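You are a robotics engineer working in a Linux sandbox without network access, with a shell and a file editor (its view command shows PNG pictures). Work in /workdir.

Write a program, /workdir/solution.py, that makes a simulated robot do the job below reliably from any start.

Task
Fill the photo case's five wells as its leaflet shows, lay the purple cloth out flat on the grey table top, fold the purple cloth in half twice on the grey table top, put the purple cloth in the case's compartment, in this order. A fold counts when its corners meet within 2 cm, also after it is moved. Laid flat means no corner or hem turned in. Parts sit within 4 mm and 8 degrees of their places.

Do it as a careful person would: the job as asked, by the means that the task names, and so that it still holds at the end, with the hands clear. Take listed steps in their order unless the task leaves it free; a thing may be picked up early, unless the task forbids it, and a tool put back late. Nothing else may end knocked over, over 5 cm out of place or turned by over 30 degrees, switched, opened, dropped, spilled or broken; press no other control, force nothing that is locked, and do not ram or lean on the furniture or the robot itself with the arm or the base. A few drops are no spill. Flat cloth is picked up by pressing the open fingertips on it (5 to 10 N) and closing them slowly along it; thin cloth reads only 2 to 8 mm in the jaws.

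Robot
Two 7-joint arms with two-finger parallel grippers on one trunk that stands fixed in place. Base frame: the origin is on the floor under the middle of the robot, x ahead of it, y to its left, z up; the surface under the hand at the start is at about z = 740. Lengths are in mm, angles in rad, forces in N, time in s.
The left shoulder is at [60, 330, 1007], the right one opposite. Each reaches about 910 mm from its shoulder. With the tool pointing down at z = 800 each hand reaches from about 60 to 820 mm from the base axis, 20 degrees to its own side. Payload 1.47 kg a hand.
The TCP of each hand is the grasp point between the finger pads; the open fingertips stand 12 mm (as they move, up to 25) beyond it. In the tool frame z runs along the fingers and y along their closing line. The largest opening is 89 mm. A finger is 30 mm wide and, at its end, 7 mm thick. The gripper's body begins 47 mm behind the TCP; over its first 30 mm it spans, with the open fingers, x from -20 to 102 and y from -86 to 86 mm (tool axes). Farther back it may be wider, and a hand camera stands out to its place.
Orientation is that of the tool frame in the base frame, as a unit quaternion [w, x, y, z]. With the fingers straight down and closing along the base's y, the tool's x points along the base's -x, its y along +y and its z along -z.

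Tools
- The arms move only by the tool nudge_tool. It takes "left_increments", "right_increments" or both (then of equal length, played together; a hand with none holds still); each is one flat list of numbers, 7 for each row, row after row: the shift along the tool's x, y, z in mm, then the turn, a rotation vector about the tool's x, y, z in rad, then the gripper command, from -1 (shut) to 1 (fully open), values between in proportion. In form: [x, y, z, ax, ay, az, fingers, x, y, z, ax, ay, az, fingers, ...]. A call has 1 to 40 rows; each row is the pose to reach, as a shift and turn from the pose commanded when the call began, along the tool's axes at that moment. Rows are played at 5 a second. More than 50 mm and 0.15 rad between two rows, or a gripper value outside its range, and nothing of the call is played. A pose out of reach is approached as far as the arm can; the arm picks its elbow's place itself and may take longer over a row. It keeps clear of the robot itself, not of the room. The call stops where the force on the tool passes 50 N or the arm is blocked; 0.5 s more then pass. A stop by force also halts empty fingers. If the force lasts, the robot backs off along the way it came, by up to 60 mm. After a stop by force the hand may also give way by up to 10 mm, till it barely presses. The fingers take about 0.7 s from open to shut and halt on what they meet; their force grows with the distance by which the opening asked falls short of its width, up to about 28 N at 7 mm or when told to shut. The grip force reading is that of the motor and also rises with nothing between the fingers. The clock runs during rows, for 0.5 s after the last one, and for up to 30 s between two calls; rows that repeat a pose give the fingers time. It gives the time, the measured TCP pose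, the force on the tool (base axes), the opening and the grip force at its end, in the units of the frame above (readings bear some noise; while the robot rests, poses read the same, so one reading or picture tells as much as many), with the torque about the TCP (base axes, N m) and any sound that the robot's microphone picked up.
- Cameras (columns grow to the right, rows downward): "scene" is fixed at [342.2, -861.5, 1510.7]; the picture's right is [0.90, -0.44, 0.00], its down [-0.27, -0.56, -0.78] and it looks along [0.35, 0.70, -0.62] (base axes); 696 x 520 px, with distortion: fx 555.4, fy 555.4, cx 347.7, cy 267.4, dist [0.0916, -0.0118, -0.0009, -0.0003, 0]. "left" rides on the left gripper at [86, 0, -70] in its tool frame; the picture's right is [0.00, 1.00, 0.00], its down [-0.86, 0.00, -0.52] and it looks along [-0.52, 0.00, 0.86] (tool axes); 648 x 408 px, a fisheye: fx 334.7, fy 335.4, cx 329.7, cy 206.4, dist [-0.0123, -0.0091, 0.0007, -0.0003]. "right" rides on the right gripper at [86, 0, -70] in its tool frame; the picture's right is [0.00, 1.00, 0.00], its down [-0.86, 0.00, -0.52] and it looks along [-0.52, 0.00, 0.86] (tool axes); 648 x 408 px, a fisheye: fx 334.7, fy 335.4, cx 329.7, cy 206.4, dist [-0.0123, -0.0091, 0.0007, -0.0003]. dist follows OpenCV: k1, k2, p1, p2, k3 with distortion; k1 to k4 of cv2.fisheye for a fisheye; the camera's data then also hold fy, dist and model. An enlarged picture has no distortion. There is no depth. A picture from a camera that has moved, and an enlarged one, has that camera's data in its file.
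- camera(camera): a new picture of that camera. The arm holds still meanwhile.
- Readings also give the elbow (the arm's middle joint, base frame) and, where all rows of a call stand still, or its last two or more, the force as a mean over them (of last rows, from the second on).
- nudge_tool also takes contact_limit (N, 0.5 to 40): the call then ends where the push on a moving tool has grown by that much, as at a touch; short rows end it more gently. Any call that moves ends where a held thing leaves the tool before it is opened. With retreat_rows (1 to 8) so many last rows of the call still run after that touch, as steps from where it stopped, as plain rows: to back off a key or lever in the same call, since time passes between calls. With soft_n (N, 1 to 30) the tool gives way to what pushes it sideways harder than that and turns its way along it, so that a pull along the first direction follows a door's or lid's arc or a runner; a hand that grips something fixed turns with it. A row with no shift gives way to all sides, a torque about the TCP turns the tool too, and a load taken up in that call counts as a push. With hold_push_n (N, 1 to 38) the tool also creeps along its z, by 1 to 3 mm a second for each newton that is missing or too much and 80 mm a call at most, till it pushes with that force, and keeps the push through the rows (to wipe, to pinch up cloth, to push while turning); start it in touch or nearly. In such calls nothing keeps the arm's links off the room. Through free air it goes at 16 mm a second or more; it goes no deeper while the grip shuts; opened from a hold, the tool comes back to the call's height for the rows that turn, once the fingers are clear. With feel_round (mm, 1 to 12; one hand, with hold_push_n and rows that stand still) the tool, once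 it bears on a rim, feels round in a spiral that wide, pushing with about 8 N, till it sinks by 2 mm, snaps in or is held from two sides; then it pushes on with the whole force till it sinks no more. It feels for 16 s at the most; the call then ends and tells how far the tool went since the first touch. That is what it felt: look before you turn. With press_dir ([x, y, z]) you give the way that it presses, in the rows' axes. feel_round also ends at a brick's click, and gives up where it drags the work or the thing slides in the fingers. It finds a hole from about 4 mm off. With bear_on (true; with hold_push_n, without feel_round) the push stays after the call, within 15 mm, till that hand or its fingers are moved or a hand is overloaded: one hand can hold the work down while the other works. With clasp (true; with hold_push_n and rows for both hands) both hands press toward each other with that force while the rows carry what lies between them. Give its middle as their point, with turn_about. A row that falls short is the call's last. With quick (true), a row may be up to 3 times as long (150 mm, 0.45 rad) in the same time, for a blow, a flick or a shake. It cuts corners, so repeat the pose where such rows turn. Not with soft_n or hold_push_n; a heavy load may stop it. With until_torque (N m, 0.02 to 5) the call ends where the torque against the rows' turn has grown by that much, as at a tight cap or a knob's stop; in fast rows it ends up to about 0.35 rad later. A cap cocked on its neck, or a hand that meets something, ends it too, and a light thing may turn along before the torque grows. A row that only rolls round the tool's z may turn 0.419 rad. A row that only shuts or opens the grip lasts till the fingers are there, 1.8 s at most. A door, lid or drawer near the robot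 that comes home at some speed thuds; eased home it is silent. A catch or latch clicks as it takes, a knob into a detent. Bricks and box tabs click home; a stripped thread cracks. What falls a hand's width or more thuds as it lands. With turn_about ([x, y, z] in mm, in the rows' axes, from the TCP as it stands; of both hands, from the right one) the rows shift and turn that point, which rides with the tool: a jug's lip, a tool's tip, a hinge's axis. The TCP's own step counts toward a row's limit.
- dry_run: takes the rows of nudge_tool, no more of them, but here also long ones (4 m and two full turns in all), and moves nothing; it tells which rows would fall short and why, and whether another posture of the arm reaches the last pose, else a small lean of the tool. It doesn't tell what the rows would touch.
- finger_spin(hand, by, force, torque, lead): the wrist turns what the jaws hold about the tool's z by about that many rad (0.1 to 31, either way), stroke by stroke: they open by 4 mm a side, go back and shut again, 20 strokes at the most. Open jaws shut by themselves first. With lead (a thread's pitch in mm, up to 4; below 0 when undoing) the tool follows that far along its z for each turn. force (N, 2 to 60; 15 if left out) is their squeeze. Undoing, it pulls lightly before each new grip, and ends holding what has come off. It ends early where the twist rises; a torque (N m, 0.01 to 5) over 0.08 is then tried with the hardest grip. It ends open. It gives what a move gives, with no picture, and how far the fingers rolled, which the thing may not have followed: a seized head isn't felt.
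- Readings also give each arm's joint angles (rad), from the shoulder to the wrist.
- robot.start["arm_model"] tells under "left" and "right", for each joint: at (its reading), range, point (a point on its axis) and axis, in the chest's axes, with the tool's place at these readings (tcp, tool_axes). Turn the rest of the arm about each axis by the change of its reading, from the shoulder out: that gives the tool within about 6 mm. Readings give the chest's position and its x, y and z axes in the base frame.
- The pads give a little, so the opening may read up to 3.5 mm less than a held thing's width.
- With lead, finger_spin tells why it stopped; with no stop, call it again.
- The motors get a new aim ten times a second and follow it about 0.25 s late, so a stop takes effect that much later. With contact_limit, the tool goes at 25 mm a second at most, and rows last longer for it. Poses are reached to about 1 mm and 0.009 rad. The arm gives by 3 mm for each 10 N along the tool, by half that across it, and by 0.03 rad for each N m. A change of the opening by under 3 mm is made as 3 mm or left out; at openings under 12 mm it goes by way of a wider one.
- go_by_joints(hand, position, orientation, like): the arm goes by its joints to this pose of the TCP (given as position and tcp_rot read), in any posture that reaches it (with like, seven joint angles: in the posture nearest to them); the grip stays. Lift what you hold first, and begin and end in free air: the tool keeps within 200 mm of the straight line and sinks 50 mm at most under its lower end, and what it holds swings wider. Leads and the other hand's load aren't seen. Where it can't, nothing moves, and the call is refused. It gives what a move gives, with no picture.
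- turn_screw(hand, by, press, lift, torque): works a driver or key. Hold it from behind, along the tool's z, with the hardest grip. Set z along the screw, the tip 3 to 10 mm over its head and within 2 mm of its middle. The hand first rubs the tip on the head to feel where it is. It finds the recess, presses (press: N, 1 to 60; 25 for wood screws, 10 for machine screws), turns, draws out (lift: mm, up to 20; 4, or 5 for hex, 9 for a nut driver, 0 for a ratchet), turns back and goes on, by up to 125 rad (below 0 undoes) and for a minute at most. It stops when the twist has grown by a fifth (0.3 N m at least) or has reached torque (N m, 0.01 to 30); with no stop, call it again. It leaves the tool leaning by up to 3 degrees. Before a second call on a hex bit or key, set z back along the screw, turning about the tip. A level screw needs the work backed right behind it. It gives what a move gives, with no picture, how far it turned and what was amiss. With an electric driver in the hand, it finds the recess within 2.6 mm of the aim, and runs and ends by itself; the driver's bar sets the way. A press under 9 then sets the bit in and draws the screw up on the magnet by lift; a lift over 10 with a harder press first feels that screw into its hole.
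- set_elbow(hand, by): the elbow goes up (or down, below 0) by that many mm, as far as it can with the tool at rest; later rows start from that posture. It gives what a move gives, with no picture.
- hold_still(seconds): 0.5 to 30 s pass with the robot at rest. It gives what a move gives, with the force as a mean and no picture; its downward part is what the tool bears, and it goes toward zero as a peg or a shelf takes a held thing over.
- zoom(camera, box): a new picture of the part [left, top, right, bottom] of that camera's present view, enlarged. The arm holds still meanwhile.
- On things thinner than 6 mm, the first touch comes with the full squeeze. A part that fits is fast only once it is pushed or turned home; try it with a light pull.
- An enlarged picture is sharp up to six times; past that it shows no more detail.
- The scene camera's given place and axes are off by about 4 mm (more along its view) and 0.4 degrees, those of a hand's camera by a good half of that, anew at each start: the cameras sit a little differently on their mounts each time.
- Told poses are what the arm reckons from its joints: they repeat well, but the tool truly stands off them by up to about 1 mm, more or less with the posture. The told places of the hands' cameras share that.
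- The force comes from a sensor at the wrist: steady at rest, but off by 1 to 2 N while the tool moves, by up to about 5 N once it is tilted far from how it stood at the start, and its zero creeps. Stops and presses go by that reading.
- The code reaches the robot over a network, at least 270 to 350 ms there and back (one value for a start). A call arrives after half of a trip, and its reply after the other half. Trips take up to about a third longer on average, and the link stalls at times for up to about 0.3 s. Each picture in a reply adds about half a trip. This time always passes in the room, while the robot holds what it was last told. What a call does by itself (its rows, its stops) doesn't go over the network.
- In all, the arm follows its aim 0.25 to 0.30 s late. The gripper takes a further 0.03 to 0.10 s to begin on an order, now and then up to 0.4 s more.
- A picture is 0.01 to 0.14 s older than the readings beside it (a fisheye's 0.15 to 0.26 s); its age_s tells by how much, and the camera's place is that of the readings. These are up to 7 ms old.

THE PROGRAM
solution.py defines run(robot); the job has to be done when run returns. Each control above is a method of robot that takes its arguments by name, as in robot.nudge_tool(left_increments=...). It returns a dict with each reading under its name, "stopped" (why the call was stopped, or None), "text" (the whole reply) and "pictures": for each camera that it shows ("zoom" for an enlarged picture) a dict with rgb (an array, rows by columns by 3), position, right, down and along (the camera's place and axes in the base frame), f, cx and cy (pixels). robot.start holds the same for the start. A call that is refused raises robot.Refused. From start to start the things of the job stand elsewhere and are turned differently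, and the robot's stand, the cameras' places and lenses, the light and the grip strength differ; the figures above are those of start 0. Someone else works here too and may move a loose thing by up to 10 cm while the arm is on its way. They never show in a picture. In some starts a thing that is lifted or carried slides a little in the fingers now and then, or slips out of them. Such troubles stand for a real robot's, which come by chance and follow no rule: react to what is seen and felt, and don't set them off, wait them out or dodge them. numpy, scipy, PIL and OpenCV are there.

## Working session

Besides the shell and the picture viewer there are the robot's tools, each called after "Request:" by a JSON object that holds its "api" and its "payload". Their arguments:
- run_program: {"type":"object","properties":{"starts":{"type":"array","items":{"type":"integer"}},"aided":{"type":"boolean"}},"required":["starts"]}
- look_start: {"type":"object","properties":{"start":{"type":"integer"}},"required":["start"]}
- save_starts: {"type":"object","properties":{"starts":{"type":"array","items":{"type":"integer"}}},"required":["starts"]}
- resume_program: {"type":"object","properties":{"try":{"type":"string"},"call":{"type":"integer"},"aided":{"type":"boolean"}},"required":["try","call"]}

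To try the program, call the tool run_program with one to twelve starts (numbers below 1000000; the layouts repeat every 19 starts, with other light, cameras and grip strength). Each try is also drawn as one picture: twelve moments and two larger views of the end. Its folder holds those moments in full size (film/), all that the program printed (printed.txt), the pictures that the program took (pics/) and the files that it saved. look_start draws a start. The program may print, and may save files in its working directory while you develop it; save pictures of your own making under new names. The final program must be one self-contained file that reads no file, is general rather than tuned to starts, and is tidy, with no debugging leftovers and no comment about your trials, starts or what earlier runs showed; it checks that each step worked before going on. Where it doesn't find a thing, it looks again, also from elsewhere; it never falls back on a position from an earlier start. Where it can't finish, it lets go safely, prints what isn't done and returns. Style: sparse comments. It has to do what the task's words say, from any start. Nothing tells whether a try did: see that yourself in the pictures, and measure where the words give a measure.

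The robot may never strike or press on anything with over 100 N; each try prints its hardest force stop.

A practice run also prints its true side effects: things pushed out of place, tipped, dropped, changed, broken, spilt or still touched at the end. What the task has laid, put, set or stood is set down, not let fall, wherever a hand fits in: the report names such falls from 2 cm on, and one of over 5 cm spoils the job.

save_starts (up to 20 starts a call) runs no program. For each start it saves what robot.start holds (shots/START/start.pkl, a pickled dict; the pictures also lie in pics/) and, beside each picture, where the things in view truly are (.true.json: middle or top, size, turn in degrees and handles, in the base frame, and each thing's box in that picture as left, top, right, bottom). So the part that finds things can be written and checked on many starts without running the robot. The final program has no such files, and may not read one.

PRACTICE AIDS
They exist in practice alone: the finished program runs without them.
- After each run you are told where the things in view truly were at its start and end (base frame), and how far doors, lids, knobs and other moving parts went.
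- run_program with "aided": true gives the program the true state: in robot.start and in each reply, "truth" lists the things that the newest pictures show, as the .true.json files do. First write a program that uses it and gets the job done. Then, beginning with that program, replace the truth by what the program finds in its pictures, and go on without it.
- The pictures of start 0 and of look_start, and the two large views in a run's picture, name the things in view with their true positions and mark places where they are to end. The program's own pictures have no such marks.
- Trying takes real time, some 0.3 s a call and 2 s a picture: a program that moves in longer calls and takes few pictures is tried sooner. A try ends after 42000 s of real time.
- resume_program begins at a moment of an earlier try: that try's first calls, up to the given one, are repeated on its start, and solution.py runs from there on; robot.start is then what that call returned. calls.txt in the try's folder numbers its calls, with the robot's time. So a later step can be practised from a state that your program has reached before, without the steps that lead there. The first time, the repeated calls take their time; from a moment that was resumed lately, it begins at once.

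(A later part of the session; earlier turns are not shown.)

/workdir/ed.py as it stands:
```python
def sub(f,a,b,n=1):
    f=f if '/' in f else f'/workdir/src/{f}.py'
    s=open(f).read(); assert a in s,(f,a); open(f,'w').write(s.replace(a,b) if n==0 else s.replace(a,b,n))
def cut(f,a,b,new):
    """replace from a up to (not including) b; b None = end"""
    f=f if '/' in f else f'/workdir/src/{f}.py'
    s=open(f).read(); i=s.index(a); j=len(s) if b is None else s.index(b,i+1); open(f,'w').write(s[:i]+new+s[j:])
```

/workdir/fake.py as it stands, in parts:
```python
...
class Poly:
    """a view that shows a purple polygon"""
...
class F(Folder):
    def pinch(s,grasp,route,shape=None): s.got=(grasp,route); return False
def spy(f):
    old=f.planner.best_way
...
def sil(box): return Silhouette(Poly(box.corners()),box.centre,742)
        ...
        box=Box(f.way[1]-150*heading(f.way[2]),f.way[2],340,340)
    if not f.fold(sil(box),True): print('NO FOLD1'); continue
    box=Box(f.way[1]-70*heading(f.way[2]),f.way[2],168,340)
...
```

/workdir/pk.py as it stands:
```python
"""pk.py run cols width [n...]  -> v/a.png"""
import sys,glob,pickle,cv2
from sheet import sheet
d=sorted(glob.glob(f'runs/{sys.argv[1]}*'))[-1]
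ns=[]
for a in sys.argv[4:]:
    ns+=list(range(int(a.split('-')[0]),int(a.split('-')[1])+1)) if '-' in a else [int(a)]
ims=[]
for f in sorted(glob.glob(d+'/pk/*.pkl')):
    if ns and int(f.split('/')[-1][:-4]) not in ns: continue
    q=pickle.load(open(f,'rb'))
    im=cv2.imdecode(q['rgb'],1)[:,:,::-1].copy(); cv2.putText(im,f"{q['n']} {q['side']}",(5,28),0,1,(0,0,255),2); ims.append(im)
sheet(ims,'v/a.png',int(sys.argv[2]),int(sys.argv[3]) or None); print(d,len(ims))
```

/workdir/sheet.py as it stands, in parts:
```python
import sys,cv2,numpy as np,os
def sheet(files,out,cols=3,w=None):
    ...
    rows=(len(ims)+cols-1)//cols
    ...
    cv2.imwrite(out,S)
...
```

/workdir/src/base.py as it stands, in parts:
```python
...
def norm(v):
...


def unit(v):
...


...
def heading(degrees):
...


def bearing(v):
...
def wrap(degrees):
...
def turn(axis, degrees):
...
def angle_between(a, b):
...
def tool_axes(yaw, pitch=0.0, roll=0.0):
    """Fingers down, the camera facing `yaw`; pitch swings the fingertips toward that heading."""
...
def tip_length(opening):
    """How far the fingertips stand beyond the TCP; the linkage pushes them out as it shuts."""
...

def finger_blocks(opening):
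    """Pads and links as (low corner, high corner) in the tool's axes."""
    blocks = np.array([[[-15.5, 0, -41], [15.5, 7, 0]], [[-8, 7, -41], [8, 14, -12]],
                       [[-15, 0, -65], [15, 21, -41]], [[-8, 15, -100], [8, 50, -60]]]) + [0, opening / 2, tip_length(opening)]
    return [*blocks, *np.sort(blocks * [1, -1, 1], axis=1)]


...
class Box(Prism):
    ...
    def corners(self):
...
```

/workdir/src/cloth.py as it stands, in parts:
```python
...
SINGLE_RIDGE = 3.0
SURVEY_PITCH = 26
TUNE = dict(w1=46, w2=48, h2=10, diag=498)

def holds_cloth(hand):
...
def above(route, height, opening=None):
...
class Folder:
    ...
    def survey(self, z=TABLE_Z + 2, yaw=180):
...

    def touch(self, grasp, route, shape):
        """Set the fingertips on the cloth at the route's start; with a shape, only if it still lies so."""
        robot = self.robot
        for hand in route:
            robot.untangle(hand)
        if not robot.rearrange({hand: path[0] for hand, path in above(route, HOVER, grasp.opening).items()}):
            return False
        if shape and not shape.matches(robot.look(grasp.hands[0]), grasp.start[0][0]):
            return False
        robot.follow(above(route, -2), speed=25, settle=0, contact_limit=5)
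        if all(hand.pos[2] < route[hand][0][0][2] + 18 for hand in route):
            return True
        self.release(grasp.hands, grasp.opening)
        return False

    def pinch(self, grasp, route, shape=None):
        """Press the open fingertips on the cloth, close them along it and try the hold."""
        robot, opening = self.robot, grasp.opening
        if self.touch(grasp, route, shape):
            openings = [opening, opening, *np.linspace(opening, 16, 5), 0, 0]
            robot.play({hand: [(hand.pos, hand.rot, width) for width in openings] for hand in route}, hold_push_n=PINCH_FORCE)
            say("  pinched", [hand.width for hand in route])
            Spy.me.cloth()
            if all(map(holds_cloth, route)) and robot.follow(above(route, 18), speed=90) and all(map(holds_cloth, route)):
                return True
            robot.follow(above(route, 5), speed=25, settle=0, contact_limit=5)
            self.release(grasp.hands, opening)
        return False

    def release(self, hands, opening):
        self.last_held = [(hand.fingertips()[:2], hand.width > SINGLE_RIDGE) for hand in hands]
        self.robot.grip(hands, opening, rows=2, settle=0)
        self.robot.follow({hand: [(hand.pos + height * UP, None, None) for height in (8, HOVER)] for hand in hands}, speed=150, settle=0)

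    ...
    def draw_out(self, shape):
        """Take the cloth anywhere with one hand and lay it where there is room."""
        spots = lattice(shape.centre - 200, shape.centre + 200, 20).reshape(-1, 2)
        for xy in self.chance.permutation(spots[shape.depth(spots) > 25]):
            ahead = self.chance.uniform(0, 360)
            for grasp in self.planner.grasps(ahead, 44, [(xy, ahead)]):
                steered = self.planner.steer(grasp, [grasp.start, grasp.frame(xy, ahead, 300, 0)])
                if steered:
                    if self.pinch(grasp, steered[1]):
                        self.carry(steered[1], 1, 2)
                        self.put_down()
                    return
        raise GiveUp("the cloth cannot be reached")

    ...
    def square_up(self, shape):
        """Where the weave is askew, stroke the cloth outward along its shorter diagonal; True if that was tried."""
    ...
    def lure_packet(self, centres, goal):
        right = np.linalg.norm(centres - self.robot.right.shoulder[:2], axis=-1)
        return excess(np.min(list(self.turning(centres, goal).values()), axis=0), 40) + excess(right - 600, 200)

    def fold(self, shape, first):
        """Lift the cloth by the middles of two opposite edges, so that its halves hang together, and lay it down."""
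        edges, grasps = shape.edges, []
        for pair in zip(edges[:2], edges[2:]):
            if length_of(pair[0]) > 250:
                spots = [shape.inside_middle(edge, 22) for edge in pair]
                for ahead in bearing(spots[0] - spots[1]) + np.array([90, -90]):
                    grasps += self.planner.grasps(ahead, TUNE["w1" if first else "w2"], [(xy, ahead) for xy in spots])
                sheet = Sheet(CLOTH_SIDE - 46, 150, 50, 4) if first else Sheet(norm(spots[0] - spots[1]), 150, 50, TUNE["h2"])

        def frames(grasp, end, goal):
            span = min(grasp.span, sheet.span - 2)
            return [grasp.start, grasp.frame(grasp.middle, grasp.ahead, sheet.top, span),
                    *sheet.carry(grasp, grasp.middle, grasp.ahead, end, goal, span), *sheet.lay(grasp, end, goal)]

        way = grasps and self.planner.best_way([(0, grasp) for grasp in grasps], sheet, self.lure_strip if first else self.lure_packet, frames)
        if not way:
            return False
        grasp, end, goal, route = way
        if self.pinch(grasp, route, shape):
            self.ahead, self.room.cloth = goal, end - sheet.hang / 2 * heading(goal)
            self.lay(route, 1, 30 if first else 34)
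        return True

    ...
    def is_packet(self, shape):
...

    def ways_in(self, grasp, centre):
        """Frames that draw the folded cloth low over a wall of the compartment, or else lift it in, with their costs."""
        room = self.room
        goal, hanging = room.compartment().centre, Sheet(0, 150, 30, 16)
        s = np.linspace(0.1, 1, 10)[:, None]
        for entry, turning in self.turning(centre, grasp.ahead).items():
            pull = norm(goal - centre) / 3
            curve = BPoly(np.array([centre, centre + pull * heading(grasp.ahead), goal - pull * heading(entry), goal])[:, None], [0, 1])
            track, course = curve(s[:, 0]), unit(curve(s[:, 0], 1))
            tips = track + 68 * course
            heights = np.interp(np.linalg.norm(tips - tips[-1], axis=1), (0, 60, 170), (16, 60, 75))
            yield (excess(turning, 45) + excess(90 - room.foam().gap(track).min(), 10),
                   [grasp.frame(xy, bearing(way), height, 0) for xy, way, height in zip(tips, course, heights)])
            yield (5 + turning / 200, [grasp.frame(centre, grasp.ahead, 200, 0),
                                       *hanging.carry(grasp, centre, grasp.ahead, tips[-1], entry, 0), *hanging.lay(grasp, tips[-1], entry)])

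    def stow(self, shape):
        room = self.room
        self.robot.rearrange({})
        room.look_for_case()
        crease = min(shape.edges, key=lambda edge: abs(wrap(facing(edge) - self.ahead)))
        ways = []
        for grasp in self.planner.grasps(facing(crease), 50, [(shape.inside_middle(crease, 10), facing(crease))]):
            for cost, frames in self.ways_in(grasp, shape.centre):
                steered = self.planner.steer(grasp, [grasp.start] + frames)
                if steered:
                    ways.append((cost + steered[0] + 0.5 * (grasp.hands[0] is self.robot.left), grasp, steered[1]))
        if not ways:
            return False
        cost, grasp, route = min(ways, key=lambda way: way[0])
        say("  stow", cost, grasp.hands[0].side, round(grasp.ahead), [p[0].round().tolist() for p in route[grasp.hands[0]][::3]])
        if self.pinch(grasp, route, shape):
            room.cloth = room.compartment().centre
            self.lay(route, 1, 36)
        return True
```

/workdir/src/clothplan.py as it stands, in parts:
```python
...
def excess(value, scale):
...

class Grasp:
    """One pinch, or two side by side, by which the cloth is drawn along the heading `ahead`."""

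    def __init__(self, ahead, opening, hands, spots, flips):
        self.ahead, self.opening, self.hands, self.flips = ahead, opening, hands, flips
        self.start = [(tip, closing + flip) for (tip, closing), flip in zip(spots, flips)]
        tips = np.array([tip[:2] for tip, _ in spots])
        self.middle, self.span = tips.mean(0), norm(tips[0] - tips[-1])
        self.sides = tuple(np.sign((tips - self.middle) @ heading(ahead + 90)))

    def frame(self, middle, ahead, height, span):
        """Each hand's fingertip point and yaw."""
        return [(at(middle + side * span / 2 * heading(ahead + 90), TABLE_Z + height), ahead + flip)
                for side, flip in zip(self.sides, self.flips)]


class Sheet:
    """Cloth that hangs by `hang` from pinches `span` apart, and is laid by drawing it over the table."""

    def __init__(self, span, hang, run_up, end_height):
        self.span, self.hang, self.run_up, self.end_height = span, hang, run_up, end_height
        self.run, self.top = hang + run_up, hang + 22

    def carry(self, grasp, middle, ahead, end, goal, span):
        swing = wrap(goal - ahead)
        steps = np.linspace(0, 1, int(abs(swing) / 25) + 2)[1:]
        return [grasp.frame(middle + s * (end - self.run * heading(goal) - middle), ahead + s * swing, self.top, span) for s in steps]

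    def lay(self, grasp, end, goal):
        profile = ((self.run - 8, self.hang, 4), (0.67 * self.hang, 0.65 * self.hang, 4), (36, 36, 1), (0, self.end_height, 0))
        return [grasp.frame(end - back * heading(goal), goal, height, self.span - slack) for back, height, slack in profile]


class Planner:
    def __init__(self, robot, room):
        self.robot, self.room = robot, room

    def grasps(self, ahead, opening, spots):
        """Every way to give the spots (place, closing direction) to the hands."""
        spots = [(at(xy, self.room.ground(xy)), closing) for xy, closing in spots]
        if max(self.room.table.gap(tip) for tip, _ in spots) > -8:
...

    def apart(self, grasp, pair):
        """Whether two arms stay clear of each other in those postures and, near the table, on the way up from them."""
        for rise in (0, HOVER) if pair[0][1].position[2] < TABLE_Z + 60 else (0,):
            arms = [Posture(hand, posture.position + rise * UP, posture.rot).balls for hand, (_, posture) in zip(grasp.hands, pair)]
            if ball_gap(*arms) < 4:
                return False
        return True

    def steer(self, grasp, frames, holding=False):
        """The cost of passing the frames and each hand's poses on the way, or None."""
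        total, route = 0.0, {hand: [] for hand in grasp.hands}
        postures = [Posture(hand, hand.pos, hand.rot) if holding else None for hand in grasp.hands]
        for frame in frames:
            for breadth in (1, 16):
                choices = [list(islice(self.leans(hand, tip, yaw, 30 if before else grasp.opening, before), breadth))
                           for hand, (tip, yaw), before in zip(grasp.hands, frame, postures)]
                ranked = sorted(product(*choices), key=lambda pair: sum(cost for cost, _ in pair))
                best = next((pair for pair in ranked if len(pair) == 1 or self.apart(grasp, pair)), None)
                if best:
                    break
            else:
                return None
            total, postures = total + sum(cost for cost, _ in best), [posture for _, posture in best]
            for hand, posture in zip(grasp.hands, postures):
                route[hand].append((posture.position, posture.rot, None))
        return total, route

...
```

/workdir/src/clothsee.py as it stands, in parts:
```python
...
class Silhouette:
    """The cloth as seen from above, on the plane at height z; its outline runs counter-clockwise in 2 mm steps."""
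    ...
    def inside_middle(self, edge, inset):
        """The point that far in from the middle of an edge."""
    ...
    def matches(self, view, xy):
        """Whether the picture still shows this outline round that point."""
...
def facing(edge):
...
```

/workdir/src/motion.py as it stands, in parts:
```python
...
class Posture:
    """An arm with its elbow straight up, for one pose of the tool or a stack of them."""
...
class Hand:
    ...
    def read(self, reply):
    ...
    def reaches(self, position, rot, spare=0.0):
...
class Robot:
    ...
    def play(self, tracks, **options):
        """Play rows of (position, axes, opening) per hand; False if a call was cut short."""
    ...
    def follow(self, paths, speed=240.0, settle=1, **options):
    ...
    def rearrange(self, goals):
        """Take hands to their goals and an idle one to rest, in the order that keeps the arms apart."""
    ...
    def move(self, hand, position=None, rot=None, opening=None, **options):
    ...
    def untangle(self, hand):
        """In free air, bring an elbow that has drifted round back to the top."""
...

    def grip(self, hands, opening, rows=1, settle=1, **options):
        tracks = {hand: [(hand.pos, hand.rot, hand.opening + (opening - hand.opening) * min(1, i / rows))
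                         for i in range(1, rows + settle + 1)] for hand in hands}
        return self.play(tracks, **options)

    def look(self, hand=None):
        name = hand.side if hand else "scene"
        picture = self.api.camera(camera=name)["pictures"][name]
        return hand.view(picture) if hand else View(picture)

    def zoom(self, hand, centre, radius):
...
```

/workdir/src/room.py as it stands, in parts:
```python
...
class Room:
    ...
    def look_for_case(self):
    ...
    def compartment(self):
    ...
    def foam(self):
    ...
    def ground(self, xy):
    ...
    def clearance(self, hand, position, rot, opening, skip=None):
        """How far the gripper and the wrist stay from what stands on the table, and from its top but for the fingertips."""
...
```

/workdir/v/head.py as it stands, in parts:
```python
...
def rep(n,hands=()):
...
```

View /workdir/v/a.png

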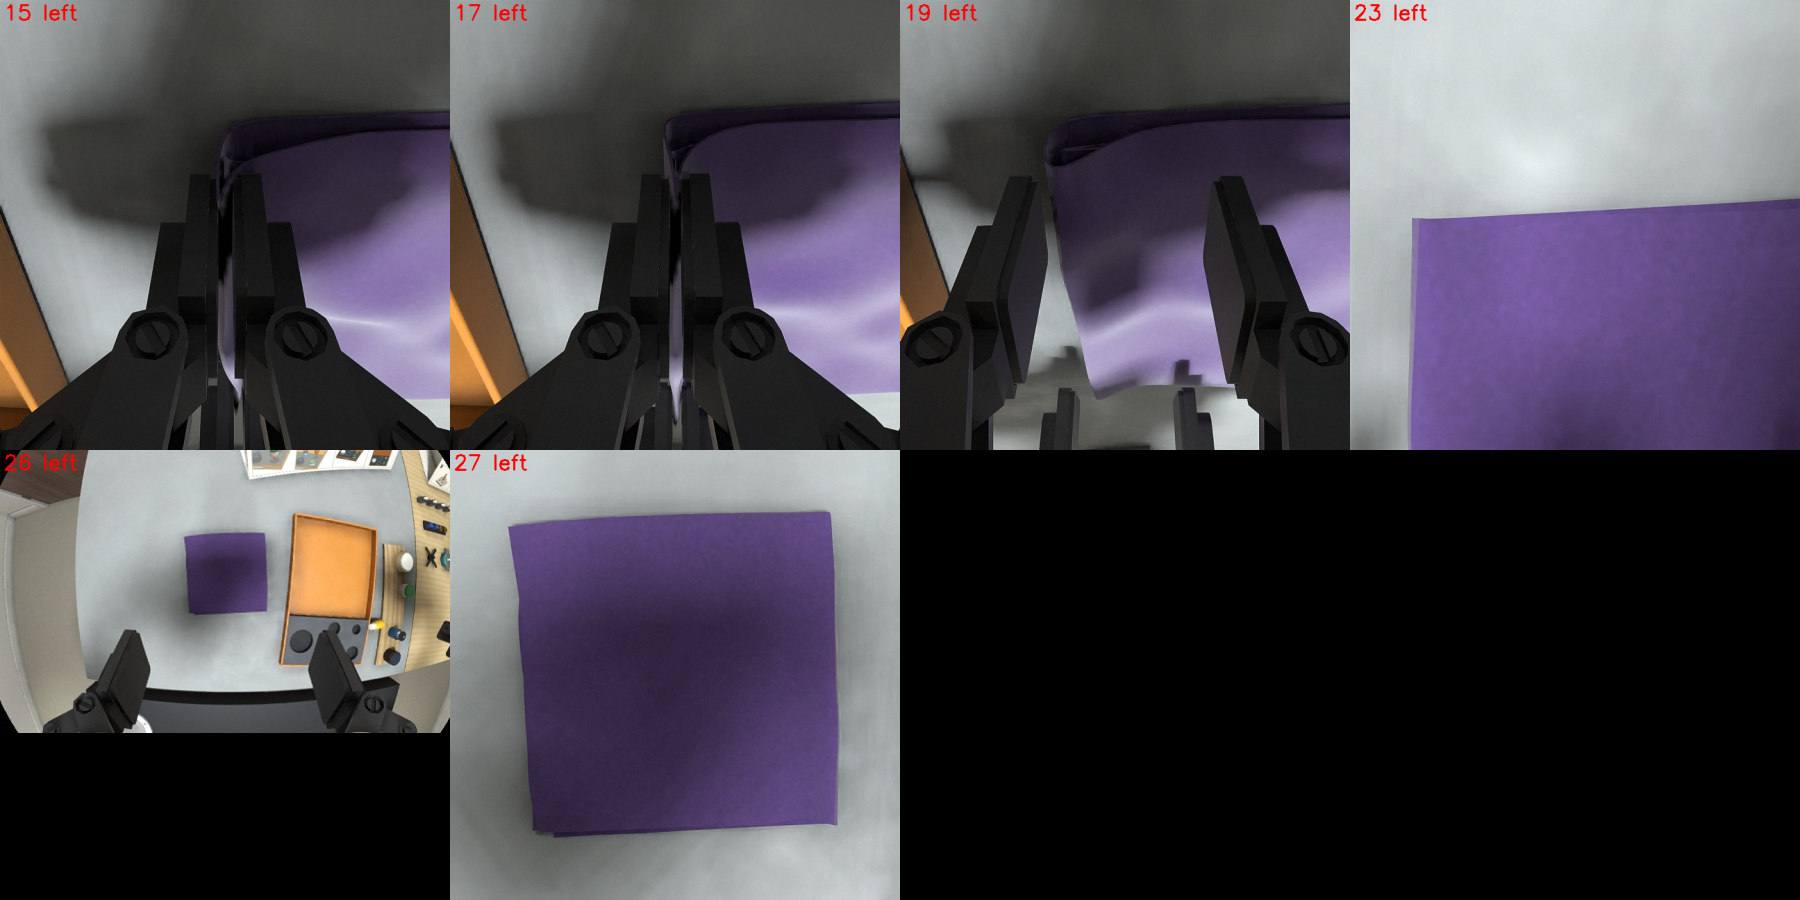

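```bash
cd /workdir; sed 's/ q\[[^]]*\]//g; s/real=[^ ]*//' runs/038_start13/log.txt | grep "^\[" | sed -n 7,18p | cut -c1-170; grep "way" runs/038_start13/log.txt
```

```text
[7] {left: 15, right: 15, contact_limit: 5}  t=181.7 L[421.6,134.3,767.4] F[0.4,0.4,0.7] w48.0 R[551.7,132.1,765.2] F[-0.4,0.2,-0.2] w48.0 !! ["stopped in row 15 (left ha
[8] {left: 9, right: 9, hold_push_n: 8.0}  t=189.9 L[423.8,132.9,768.6] F[0.2,-0.4,8.0] w3.2 R[553.6,134.0,766.2] F[-0.9,-0.2,8.1] w4.0
[9] {left: 2, right: 2}  t=191.1 L[420.4,137.5,779.0] F[0.3,0.1,-0.2] w3.2 R[549.2,130.8,774.3] F[-0.4,0.2,-0.2] w4.0
[10] {left: 17, right: 17}  t=195.5 L[418.4,40.7,802.3] F[0.3,0.1,0.1] w3.2 R[547.7,36.4,800.8] F[-0.4,0.1,-0.6] w4.0
[11] {left: 6, right: 6}  t=198.0 L[418.5,3.8,779.8] F[0.0,1.4,5.0] w3.2 R[551.8,4.9,778.0] F[-0.2,0.2,0.0] w4.5
[12] {left: 2, right: 2}  t=199.2 L[419.4,3.3,779.1] F[-0.4,1.4,8.4] w3.2 R[552.1,5.0,774.2] F[-0.2,0.1,0.4] w4.5
[13] {left: 2, right: 2}  t=200.5 L[420.7,2.2,778.3] F[-0.1,1.2,12.4] w3.2 R[552.0,4.9,771.5] F[-0.3,0.0,0.6] w4.5
[14] {left: 2, right: 2}  t=201.7 L[420.9,0.2,776.6] F[0.2,-1.4,14.5] w3.5 R[552.0,5.1,769.3] F[-0.7,0.0,2.3] w4.5
[15] zoom {camera: left, box: [194.0, 127.0, 466.0, 395.0]} 
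[16] {left: 3, right: 3}  t=203.6 L[418.5,-5.0,780.7] F[0.5,0.4,2.2] w2.8 R[552.5,-4.6,780.2] F[-0.7,-0.1,-0.1] w4.0
[17] zoom {camera: left, box: [194.0, 127.0, 466.0, 395.0]} 
[18] {left: 3, right: 3}  t=205.9 L[417.5,-4.7,780.1] F[0.3,0.3,-0.1] w44.0 R[552.7,-4.8,780.1] F[-0.3,0.3,-0.3] w44.0
  way 1.8 [('l', [426.0, 135.0], 359), ('r', [551.0, 132.0], 179)] 269 -> [485.0, -20.0] 270 [[10, 10, 10, 10, 10, 10, 10], [0, 0, 10, 10, 10, 10, 10]]
```

```bash
cd /workdir
cat > solution.py <<'EOF'
exec(open('/workdir/v/head.py').read())
def go():
    s=f.survey(745); f.fold(s,False); rep('folded'); s=f.survey(749)
    crease=min(s.edges,key=lambda e:abs(wrap(facing(e)-f.ahead))); f.ahead=A=facing(crease); sl=40
    def rot(A,sl): return turn(at(heading(A+90),0),sl)@tool_axes(A-90)
    def pose(xy,h,A,w,sl=sl):
        Q=rot(A,sl); n=-at(heading(A),0)*np.cos(np.radians(sl))+UP*np.sin(np.radians(sl))
        return at(xy,740+h)+max(w,4)/2*n-tip_length(max(w,16))*Q[:,2],Q,w
    p=s.inside_middle(crease,9); a=heading(A)
    b.rearrange({R:pose(p+18*a,70,A,40)})
    b.follow({R:[pose(p+18*a,5.5,A,40),pose(p,5.5,A,40)]},speed=25,contact_limit=5); rep('at',[R])
    b.play({R:[pose(p,5.5,A,w) for w in (34,28,22,16,0,0,0,0)]}); rep('shut',[R])
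    comp=room.compartment(); E=min(room.case.yaw+np.array([90,180,270]),key=lambda e:abs(wrap(e-A))); end=comp.centre+73*heading(E); D=norm(end-p)
    def P(d,h): return pose(end+(p-end)*d/D,h,E+wrap(A-E)*d/D,0)
    b.follow({R:[P(D-40,50),P(170,70),P(120,66)]},speed=150); rep('mid',[R])
    b.follow({R:[P(60,58),P(20,32)]},speed=150); rep('near')
    b.follow({R:[P(0,20)]},speed=25,contact_limit=5); rep('end',[R])
    b.play({R:[pose(end,20,E,w) for w in (16,24,32,32)]}); rep('open')
    b.follow({R:[(R.pos-30*R.rot[:,2]+z*UP,None,None) for z in (0,70)]},speed=100); rep('out')
    room.cloth=comp.centre; f.is_packet(f.survey(754))
EOF
```

```text
(no output)
```

Request:
{"api": "resume_program", "payload": {"try": "034_start13", "call": 60, "aided": true}}

```text
start 13: the program ran to its end; ended at 238 s after 32 calls; force stops 0; side effects: none; picture: runs/039_start13/film.png
truly, at the start (base frame, mm): orange photo case middle [437.0, -180.0, 753.0], turned -95.0 degrees; puck light middle [522.0, -393.0, 765.0], turned -111.0 degrees; macro lens middle [273.0, -375.0, 768.0], turned -90.0 degrees; ball head middle [337.0, -375.0, 777.0], turned -90.0 degrees; putty pot middle [448.0, -403.0, 767.0], turned -139.0 degrees; lens spray middle [362.0, -307.0, 762.0], turned -140.0 degrees; purple cloth middle [389.0, 92.0, 757.0], its own corners [[389.0, 211.0, 741.0], [443.0, 95.0, 741.0], [311.0, -6.0, 789.0], [334.0, 15.0, 753.0]], 22% lying open; grey table top top [599.0, -10.0, 740.0], turned 90.0 degrees; case's compartment top [493.0, -184.0, 745.0], turned -95.0 degrees; narrow plywood board middle [405.0, -375.0, 744.0], turned -90.0 degrees
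truly, at the end (base frame, mm): orange photo case middle [437.0, -181.0, 753.0], turned -95.0 degrees; puck light middle [522.0, -393.0, 765.0], turned -111.0 degrees; macro lens middle [273.0, -375.0, 768.0], turned -90.0 degrees; ball head middle [337.0, -375.0, 777.0], turned -90.0 degrees; putty pot middle [448.0, -403.0, 767.0], turned -139.0 degrees; lens spray middle [362.0, -307.0, 763.0], turned -140.0 degrees; purple cloth middle [483.0, -179.0, 748.0], its own corners [[403.0, -92.0, 747.0], [403.0, -97.0, 748.0], [400.0, -98.0, 746.0], [411.0, -96.0, 746.0]], 25% lying open; grey table top top [599.0, -10.0, 740.0], turned 90.0 degrees; case's compartment top [493.0, -185.0, 745.0], turned -95.0 degrees; narrow plywood board middle [405.0, -375.0, 744.0], turned -90.0 degrees
```

```bash
cd /workdir; ./ll | tail -n +7; python3 pk.py 039 4 450 17-60; sed 's/ q\[[^]]*\]//g; s/real=[^ ]*//' runs/039_start13/log.txt | grep "^\[.*F\[" | tail -9 | cut -c1-130
```

```text
  pinched [4.5,4.5]
   true [[404,283,741],[399,280,741],[407,-18,741],[423,-23,741]] 0.45 761 d [6,298,17,307,301,304]
   true [[396,162,743],[395,159,743],[391,145,741],[406,151,742]] 0.23 796 d [3,15,16,15,18,14]
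folded at [396,124,742] fwd [-8,-3,9,2] lat [-1,-2,-6,8] z [1,1,-1,-0] max 17 top 758 34 34.5
survey [483.4,49] 25.4 [([571,-36],0),([564,137],0),([393,131],0.2),([404,-39],0)] [170,168,170,173]
   true [[395,132,743],[394,128,743],[390,116,741],[404,122,742]] 0.26 758 d [4,13,15,13,17,12]
at at [396,124,742] fwd [-8,-4,8,3] lat [-0,-2,-6,8] z [1,1,-1,-0] max 17 top 758 88.8 40.5
shut at [395,128,742] fwd [-8,-4,8,3] lat [-0,-2,-6,8] z [1,1,-1,-0] max 17 top 758 88.8 3.2
mid at [400,7,742] fwd [-6,-1,6,1] lat [0,-2,-6,8] z [0,0,-0,-0] max 15 top 817 88.8 3.2
near at [400,-84,747] fwd [-4,1,2,-0] lat [-1,-2,-4,7] z [0,1,-1,-1] max 11 top 784 88.8 3.2
end at [404,-96,747] fwd [-4,1,2,0] lat [-1,-1,-4,7] z [0,1,-1,-1] max 11 top 772 88.8 3.2
open at [404,-96,747] fwd [-4,1,2,0] lat [-1,-1,-4,7] z [0,1,-1,-1] max 11 top 767 88.8 31.5
out at [404,-96,747] fwd [-4,1,2,0] lat [-1,-1,-4,7] z [0,1,-1,-1] max 11 top 764 88.8 31.5
survey [484.4,-179.9] 25.3 [([566,-269],0),([571,-98],0),([401,-92],0),([399,-265],0)] [168,171,171,169]
   true [[403,-92,747],[403,-97,748],[400,-98,746],[411,-96,746]] 0.25 764 d [5,4,11,9,7,8]
  oblong [168.3,169.4,171.1,171.3] 2 2 -3
0
runs/039_start13 7
[18] {left: 9, right: 9}  t=216.3 L[389.5,370.8,1026.9] F[0.2,-0.3,-0.1] w88.8 R[487.9,-45.1,841.5] F[-0.9,0.2,-0.7] w38.5
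[19] {right: 18, contact_limit: 5}  t=220.1 R[488.6,-43.7,781.0] F[-0.4,1.9,1.7] w40.5 !! ["stopped in row 15 (right hand): the fo
[21] {right: 8}  t=223.0 R[487.7,-42.2,766.5] F[-0.8,0.9,1.1] w3.2
[23] {right: 6}  t=225.4 R[485.3,-152.4,826.4] F[-0.8,0.5,-0.6] w3.2
[25] {right: 6}  t=227.9 R[485.8,-252.1,792.8] F[-0.9,0.6,-0.5] w3.2
[26] {right: 6, contact_limit: 5}  t=229.9 R[484.7,-273.1,780.8] F[-0.8,0.6,-0.5] w3.2
[28] {right: 4}  t=232.0 R[486.4,-261.2,789.2] F[-0.7,0.5,-0.6] w31.5
[29] {right: 7}  t=234.2 R[484.5,-279.8,882.8] F[-0.7,0.6,-0.5] w31.5
[30] {left: 7, right: 7}  t=236.5 L[390.2,369.9,1027.1] F[0.1,0.0,-0.1] w88.8 R[448.0,-184.8,1139.2] F[-0.4,0.3,-0.3] w88.8
```

View /workdir/v/a.png

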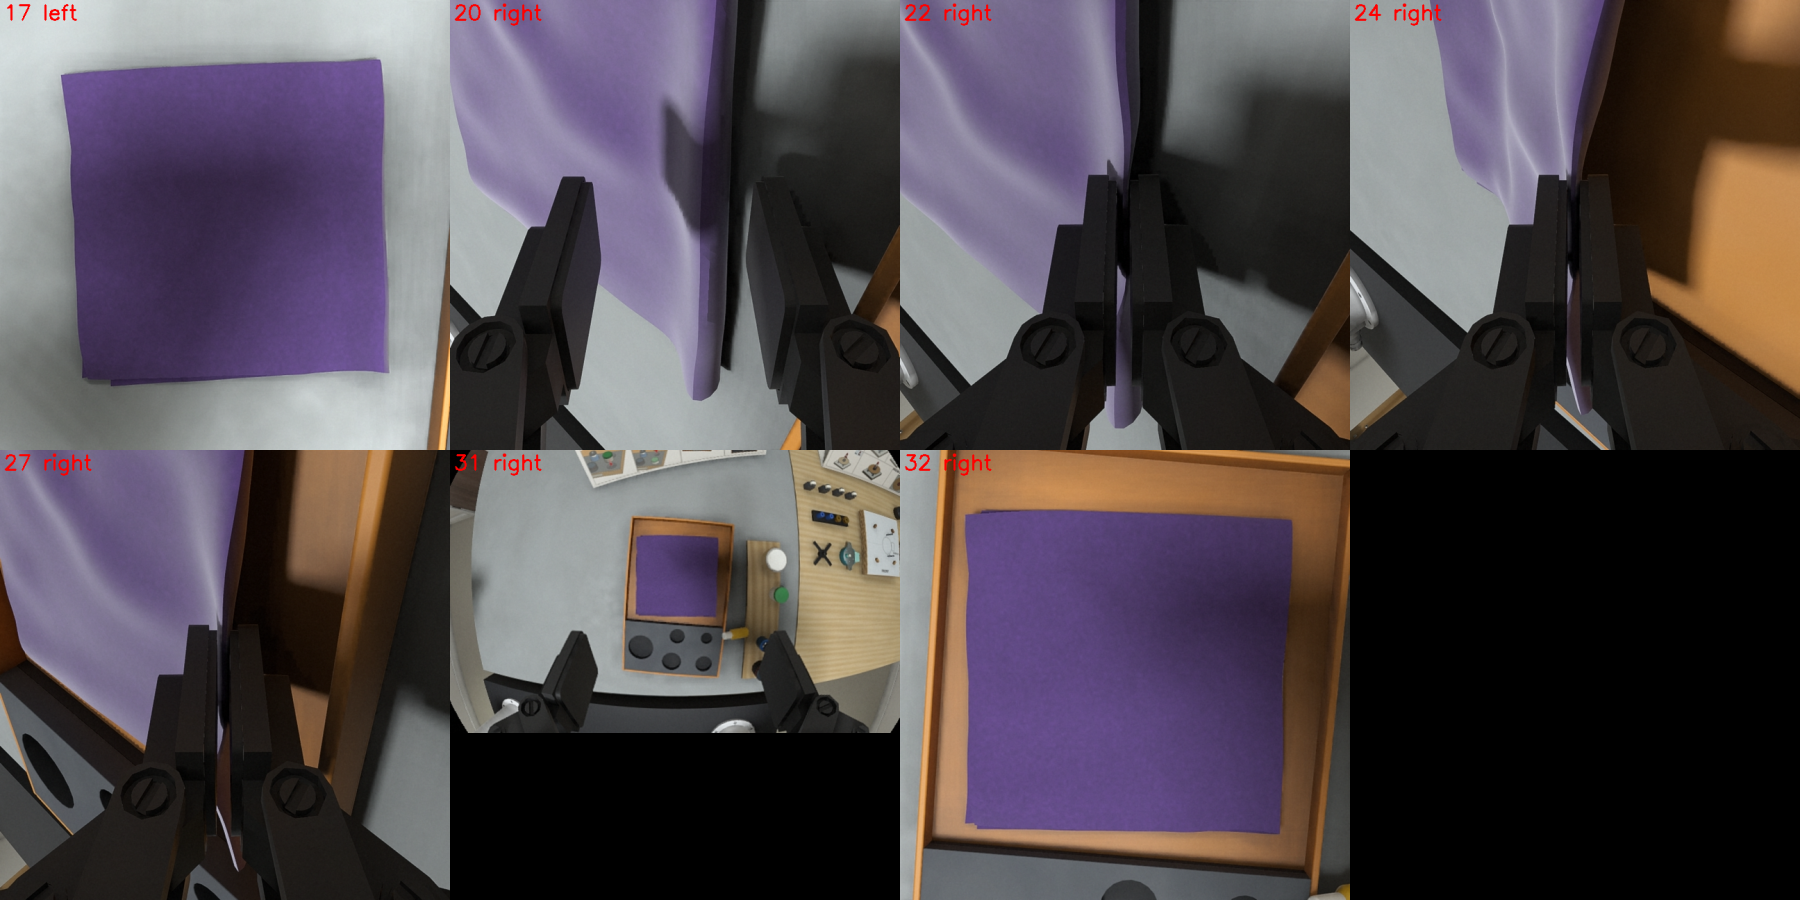

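```bash
cd /workdir
cat > /tmp/e4.py <<'EOF'
exec(open('/workdir/ed.py').read())
cut('motion','    def grip(self','    def look(self','''    def grip(self, hands, opening, rows=1, settle=1, **options):
        """Open or shut; of jaws held aslant the lower finger stays in its place."""
        tracks = {}
        for hand in hands:
            widths = np.interp(range(1, rows + settle + 1), (0, rows), (hand.opening, opening))
            tracks[hand] = [(hand.pos + upper_side(hand.rot) * (max(width, 4) - max(hand.opening, 4)) / 2, hand.rot, width)
                            for width in widths]
        return self.play(tracks, **options)

''')
sub('base','def finger_blocks(','''def upper_side(rot):
    """The way from the lower finger to the upper one; nil if they stand about level."""
    return np.sign(rot[2, 1]) * (abs(rot[2, 1]) > 0.25) * rot[:, 1]


def finger_blocks(''')
cut('clothplan','class Grasp:','    def apart(self','''class Grasp:
    """One pinch, or two side by side, by which the cloth is drawn along the heading `ahead`."""

    def __init__(self, ahead, opening, hands, spots, flips):
        self.ahead, self.opening, self.hands, self.flips = ahead, opening, hands, flips
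        self.start = [(tip, closing + flip, 0) for (tip, closing), flip in zip(spots, flips)]
        tips = np.array([tip[:2] for tip, _ in spots])
        self.middle, self.span = tips.mean(0), norm(tips[0] - tips[-1])
        self.sides = tuple(np.sign((tips - self.middle) @ heading(ahead + 90)))

    def frame(self, middle, ahead, height, span=0, slant=0):
        """Each hand's fingertip point, yaw and roll; with a slant the wrist leads and the fingertips trail."""
        return [(at(middle + side * span / 2 * heading(ahead + 90), TABLE_Z + height), ahead + flip, slant * np.sign(flip))
                for side, flip in zip(self.sides, self.flips)]


class Sheet:
    """Cloth that hangs by `hang` from pinches `span` apart, and is laid by drawing it over the table."""

    def __init__(self, span, hang, run_up, end_height, slant=0):
        self.span, self.hang, self.run_up, self.end_height, self.slant = span, hang, run_up, end_height, slant
        self.run, self.top = hang + run_up, hang + 22

    def carry(self, grasp, middle, ahead, end, goal, span):
        swing = wrap(goal - ahead)
        steps = np.linspace(0, 1, int(abs(swing) / 25) + 2)[1:]
        return [grasp.frame(middle + s * (end - self.run * heading(goal) - middle), ahead + s * swing, self.top, span) for s in steps]

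    def lay(self, grasp, end, goal):
        profile = ((self.run - 8, self.hang, 4, 0), (0.67 * self.hang, 0.65 * self.hang, 4, 0.6),
                   (36, 36, 1, 1), (0, self.end_height, 0, 1))
        return [grasp.frame(end - back * heading(goal), goal, height, self.span - slack, share * self.slant)
                for back, height, slack, share in profile]


class Planner:
    def __init__(self, robot, room):
        self.robot, self.room = robot, room

    def grasps(self, ahead, opening, spots):
        """Every way to give the spots (place, closing direction) to the hands."""
        spots = [(at(xy, self.room.ground(xy)), closing) for xy, closing in spots]
        if max(self.room.table.gap(tip) for tip, _ in spots) > -8:
            return []
        return [Grasp(ahead, opening, hands, spots, flips) for hands in permutations(self.robot.hands, len(spots))
                for flips in product((90, -90), repeat=len(spots))]

    def leans(self, hand, tip, yaw, roll, opening, before):
        """The cheapest postures that put the fingertips there and follow on from the one before."""
        rots = turn(UP, yaw) @ turn([1, 0, 0], roll) @ LEAN_AXES
        positions = tip + 14 * np.abs(rots[:, 2:, 0]) * UP - tip_length(opening) * rots[..., 2]
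        stack = Posture(hand, positions, rots)
        good, costs = stack.ease > 0, excess(LEANS[:, 0], 65) + excess(0.15 - stack.ease, 0.4)
        if tip[2] < TABLE_Z + 30:
            good &= hand.reaches(positions + HOVER * UP, rots) & (BOTH_TIPS_LEVEL | bool(before and roll))
            costs += LEANS[:, 0] / 40
        if before:
            good &= np.abs(stack.roll - before.roll) < 2.2
            costs += 2 * (1 - rots[..., 2] @ before.rot[:, 2])
        for k in sorted(np.flatnonzero(good), key=costs.__getitem__)[:24]:
            if self.room.clearance(hand, positions[k] + 6 * UP, rots[k], opening) > 4:
                yield costs[k], Posture(hand, positions[k], rots[k])

''')
sub('clothplan','''self.leans(hand, tip, yaw, 30 if before else grasp.opening, before), breadth))
                           for hand, (tip, yaw), before in''','''self.leans(hand, *aim, 10 if aim[2] else 30 if before else grasp.opening, before), breadth))
                           for hand, aim, before in''')
cut('cloth','    def touch(self','    def pinch(self','''    def approach(self, goals, shape):
        """Bring the hands over the cloth; with a shape, True only if it still lies so."""
        robot, first = self.robot, next(iter(goals))
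        for hand in goals:
            robot.untangle(hand)
        return robot.rearrange(goals) and (shape is None or shape.matches(robot.look(first), first.pos))

    def touch(self, grasp, route, shape):
        """Set the fingertips on the cloth at the route's start."""
        if self.approach({hand: path[0] for hand, path in above(route, HOVER, grasp.opening).items()}, shape):
            self.robot.follow(above(route, -2), speed=25, settle=0, contact_limit=5)
            if all(hand.pos[2] < route[hand][0][0][2] + 18 for hand in route):
                return True
            self.release(grasp.hands, grasp.opening)
        return False

''')
sub('cloth','    def release(self','''    def scoop(self, grasp, route, shape):
        """Slip the lower of the slanted fingers under the raised crease and shut the upper one on it."""
        robot, hand = self.robot, grasp.hands[0]
        position, rot, _ = route[hand][0]
        position, lead = position + (grasp.opening - 4) / 2 * upper_side(rot), at(6 * heading(grasp.ahead), 0)
        if self.approach({hand: (position + lead - HOVER * rot[:, 2], rot, grasp.opening)}, shape):
            robot.move(hand, position + lead, speed=25, settle=0, contact_limit=5)
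            if hand.pos[2] < position[2] + 8:
                robot.move(hand, position, speed=25, settle=0)
                robot.grip([hand], 16, rows=4, settle=0)
                robot.grip([hand], 0, settle=2)
                say("  scooped", hand.width)
                if holds_cloth(hand):
                    return True
            self.release([hand], grasp.opening)
        return False

    def release(self''')
sub('cloth','''[(hand.pos + height * UP, None, None) for height in (8, HOVER)] for hand in hands}, speed=150, settle=0)''','''[(hand.pos - 25 * hand.rot[:, 2] + height * UP, None, None) for height in (0, HOVER - 25)]
                           for hand in hands}, speed=120, settle=0)''')
sub('cloth','Sheet(CLOTH_SIDE - 46, 150, 50, 4) if first else Sheet(norm(spots[0] - spots[1]), 150, 50, TUNE["h2"])','Sheet(CLOTH_SIDE - 46 if first else norm(spots[0] - spots[1]), 150, 50, 12, SLANT)')
sub('cloth','self.lay(route, 1, 30 if first else 34)','self.lay(route, 1, 32)')
sub('cloth','SURVEY_PITCH = 26\n','SLANT = 40\nSURVEY_PITCH = 26\n')
sub('cloth','grasp.frame(xy, ahead, 300, 0)','grasp.frame(xy, ahead, 300)')
sub('cloth','''        return excess(np.min(list(self.turning(centres, goal).values()), axis=0), 40) + excess(right - 600, 200)''','''        turning = np.min(list(self.turning(centres, goal).values()), axis=0)
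        return excess(turning, 30) + excess(right - 600, 200) + excess(62 - self.room.case.gap(centres + 88 * heading(goal)), 8)''')
cut('cloth','    def ways_in(self',None,'''    def ways_in(self, grasp, centre):
        """Frames that draw the folded cloth low over a wall of the compartment, or else lift it in, with their costs."""
        room = self.room
        goal, hanging = room.compartment().centre, Sheet(0, 150, 30, 22, SLANT)
        s = np.linspace(0.1, 1, 10)
        for entry, turning in self.turning(centre, grasp.ahead).items():
            pull = norm(goal - centre) / 3
            curve = BPoly(np.array([centre, centre + pull * heading(grasp.ahead), goal - pull * heading(entry), goal])[:, None], [0, 1])
            track, course = curve(s), unit(curve(s, 1))
            tips = track + 71 * course
            heights = np.minimum(np.interp(np.linalg.norm(tips - tips[-1], axis=1), (0, 60, 170), (22, 58, 70)), 15 + 220 * s)
            yield (excess(turning, 45) + excess(80 - room.foam().gap(track).min(), 10),
                   [grasp.frame(xy, bearing(way), height, 0, SLANT) for xy, way, height in zip(tips, course, heights)])
            yield (5 + turning / 200, [grasp.frame(centre, grasp.ahead, 200),
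                                       *hanging.carry(grasp, centre, grasp.ahead, tips[-1], entry, 0), *hanging.lay(grasp, tips[-1], entry)])

    def stow(self, shape):
        room = self.room
        self.robot.rearrange({})
        room.look_for_case()
        crease = min(shape.edges, key=lambda edge: abs(wrap(facing(edge) - self.ahead)))
        ways = []
        for grasp in self.planner.grasps(facing(crease), 40, [(shape.inside_middle(crease, 10), facing(crease))]):
            start = grasp.frame(grasp.middle, grasp.ahead, room.ground(grasp.middle) - TABLE_Z + 7.5, 0, SLANT)
            for cost, frames in self.ways_in(grasp, shape.centre):
                steered = self.planner.steer(grasp, [start] + frames)
                if steered:
                    ways.append((cost + steered[0] + 0.5 * (grasp.hands[0] is self.robot.left), grasp, steered[1]))
        if not ways:
            return False
        cost, grasp, route = min(ways, key=lambda way: way[0])
        say("  stow", cost, grasp.hands[0].side, round(grasp.ahead), [p[0].round().tolist() for p in route[grasp.hands[0]][::5]], [round(angle_between(p[1][:, 2], -UP)) for p in route[grasp.hands[0]]])
        if self.scoop(grasp, route, shape):
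            room.cloth = room.compartment().centre
            self.lay(route, 1, 32)
        return True
''')
sub('./fake.py','    def pinch(s,grasp,route,shape=None): s.got=(grasp,route); return False','    def pinch(s,grasp,route,shape=None): s.got=(grasp,route); return False\n    scoop=touch=pinch')
sub('./fake.py',"    if not f.fold(sil(box),True)","    for sg in (1,-1):\n        if not f.square_up(Silhouette(Poly(box.corners()+sg*8*np.outer([1,1,-1,-1],box.axes[0])),box.centre,742)): print('NO SQUARE')\n    if not f.fold(sil(box),True)")
EOF
python3 /tmp/e4.py; (python3 fake.py 0 1 2 4 5 6 7 8 9 > /tmp/f1.txt 2>&1 &) ; python3 fake.py 10 11 12 13 14 15 16 17 18 > /tmp/f2.txt 2>&1; sleep 20; cat > fk.sh <<'EOF'
cat /tmp/f1.txt /tmp/f2.txt | grep -v diagonals | sed 's/\.0\b//g; s/, /,/g' | awk '/^==/{n=0} {n++; if(n==2||n==3){if($1!="way")print; next} print}' | cut -c1-170
EOF
sh fk.sh
```

```text
== layout 0 comp [ 617. -127.] 6
Traceback (most recent call last):
  File "/workdir/fake.py",line 33,in <module>
    if not f.spread(sil(box),0): print('NO SPREAD'); break
           ~~~~~~~~^^^^^^^^^^^^
  File "cloth.py",line 201,in spread
  File "/workdir/fake.py",line 25,in bw
    def bw(*a,**k): f.way=old(*a,**k); return f.way
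                          ~~~^^^^^^^^
  File "clothplan.py",line 151,in best_way
ValueError: too many values to unpack (expected 2)
== layout 10 comp [588. -97.] 93
Traceback (most recent call last):
  File "/workdir/fake.py",line 33,in <module>
    if not f.spread(sil(box),0): print('NO SPREAD'); break
           ~~~~~~~~^^^^^^^^^^^^
  File "cloth.py",line 201,in spread
  File "/workdir/fake.py",line 25,in bw
    def bw(*a,**k): f.way=old(*a,**k); return f.way
                          ~~~^^^^^^^^
  File "clothplan.py",line 151,in best_way
ValueError: too many values to unpack (expected 2)
```

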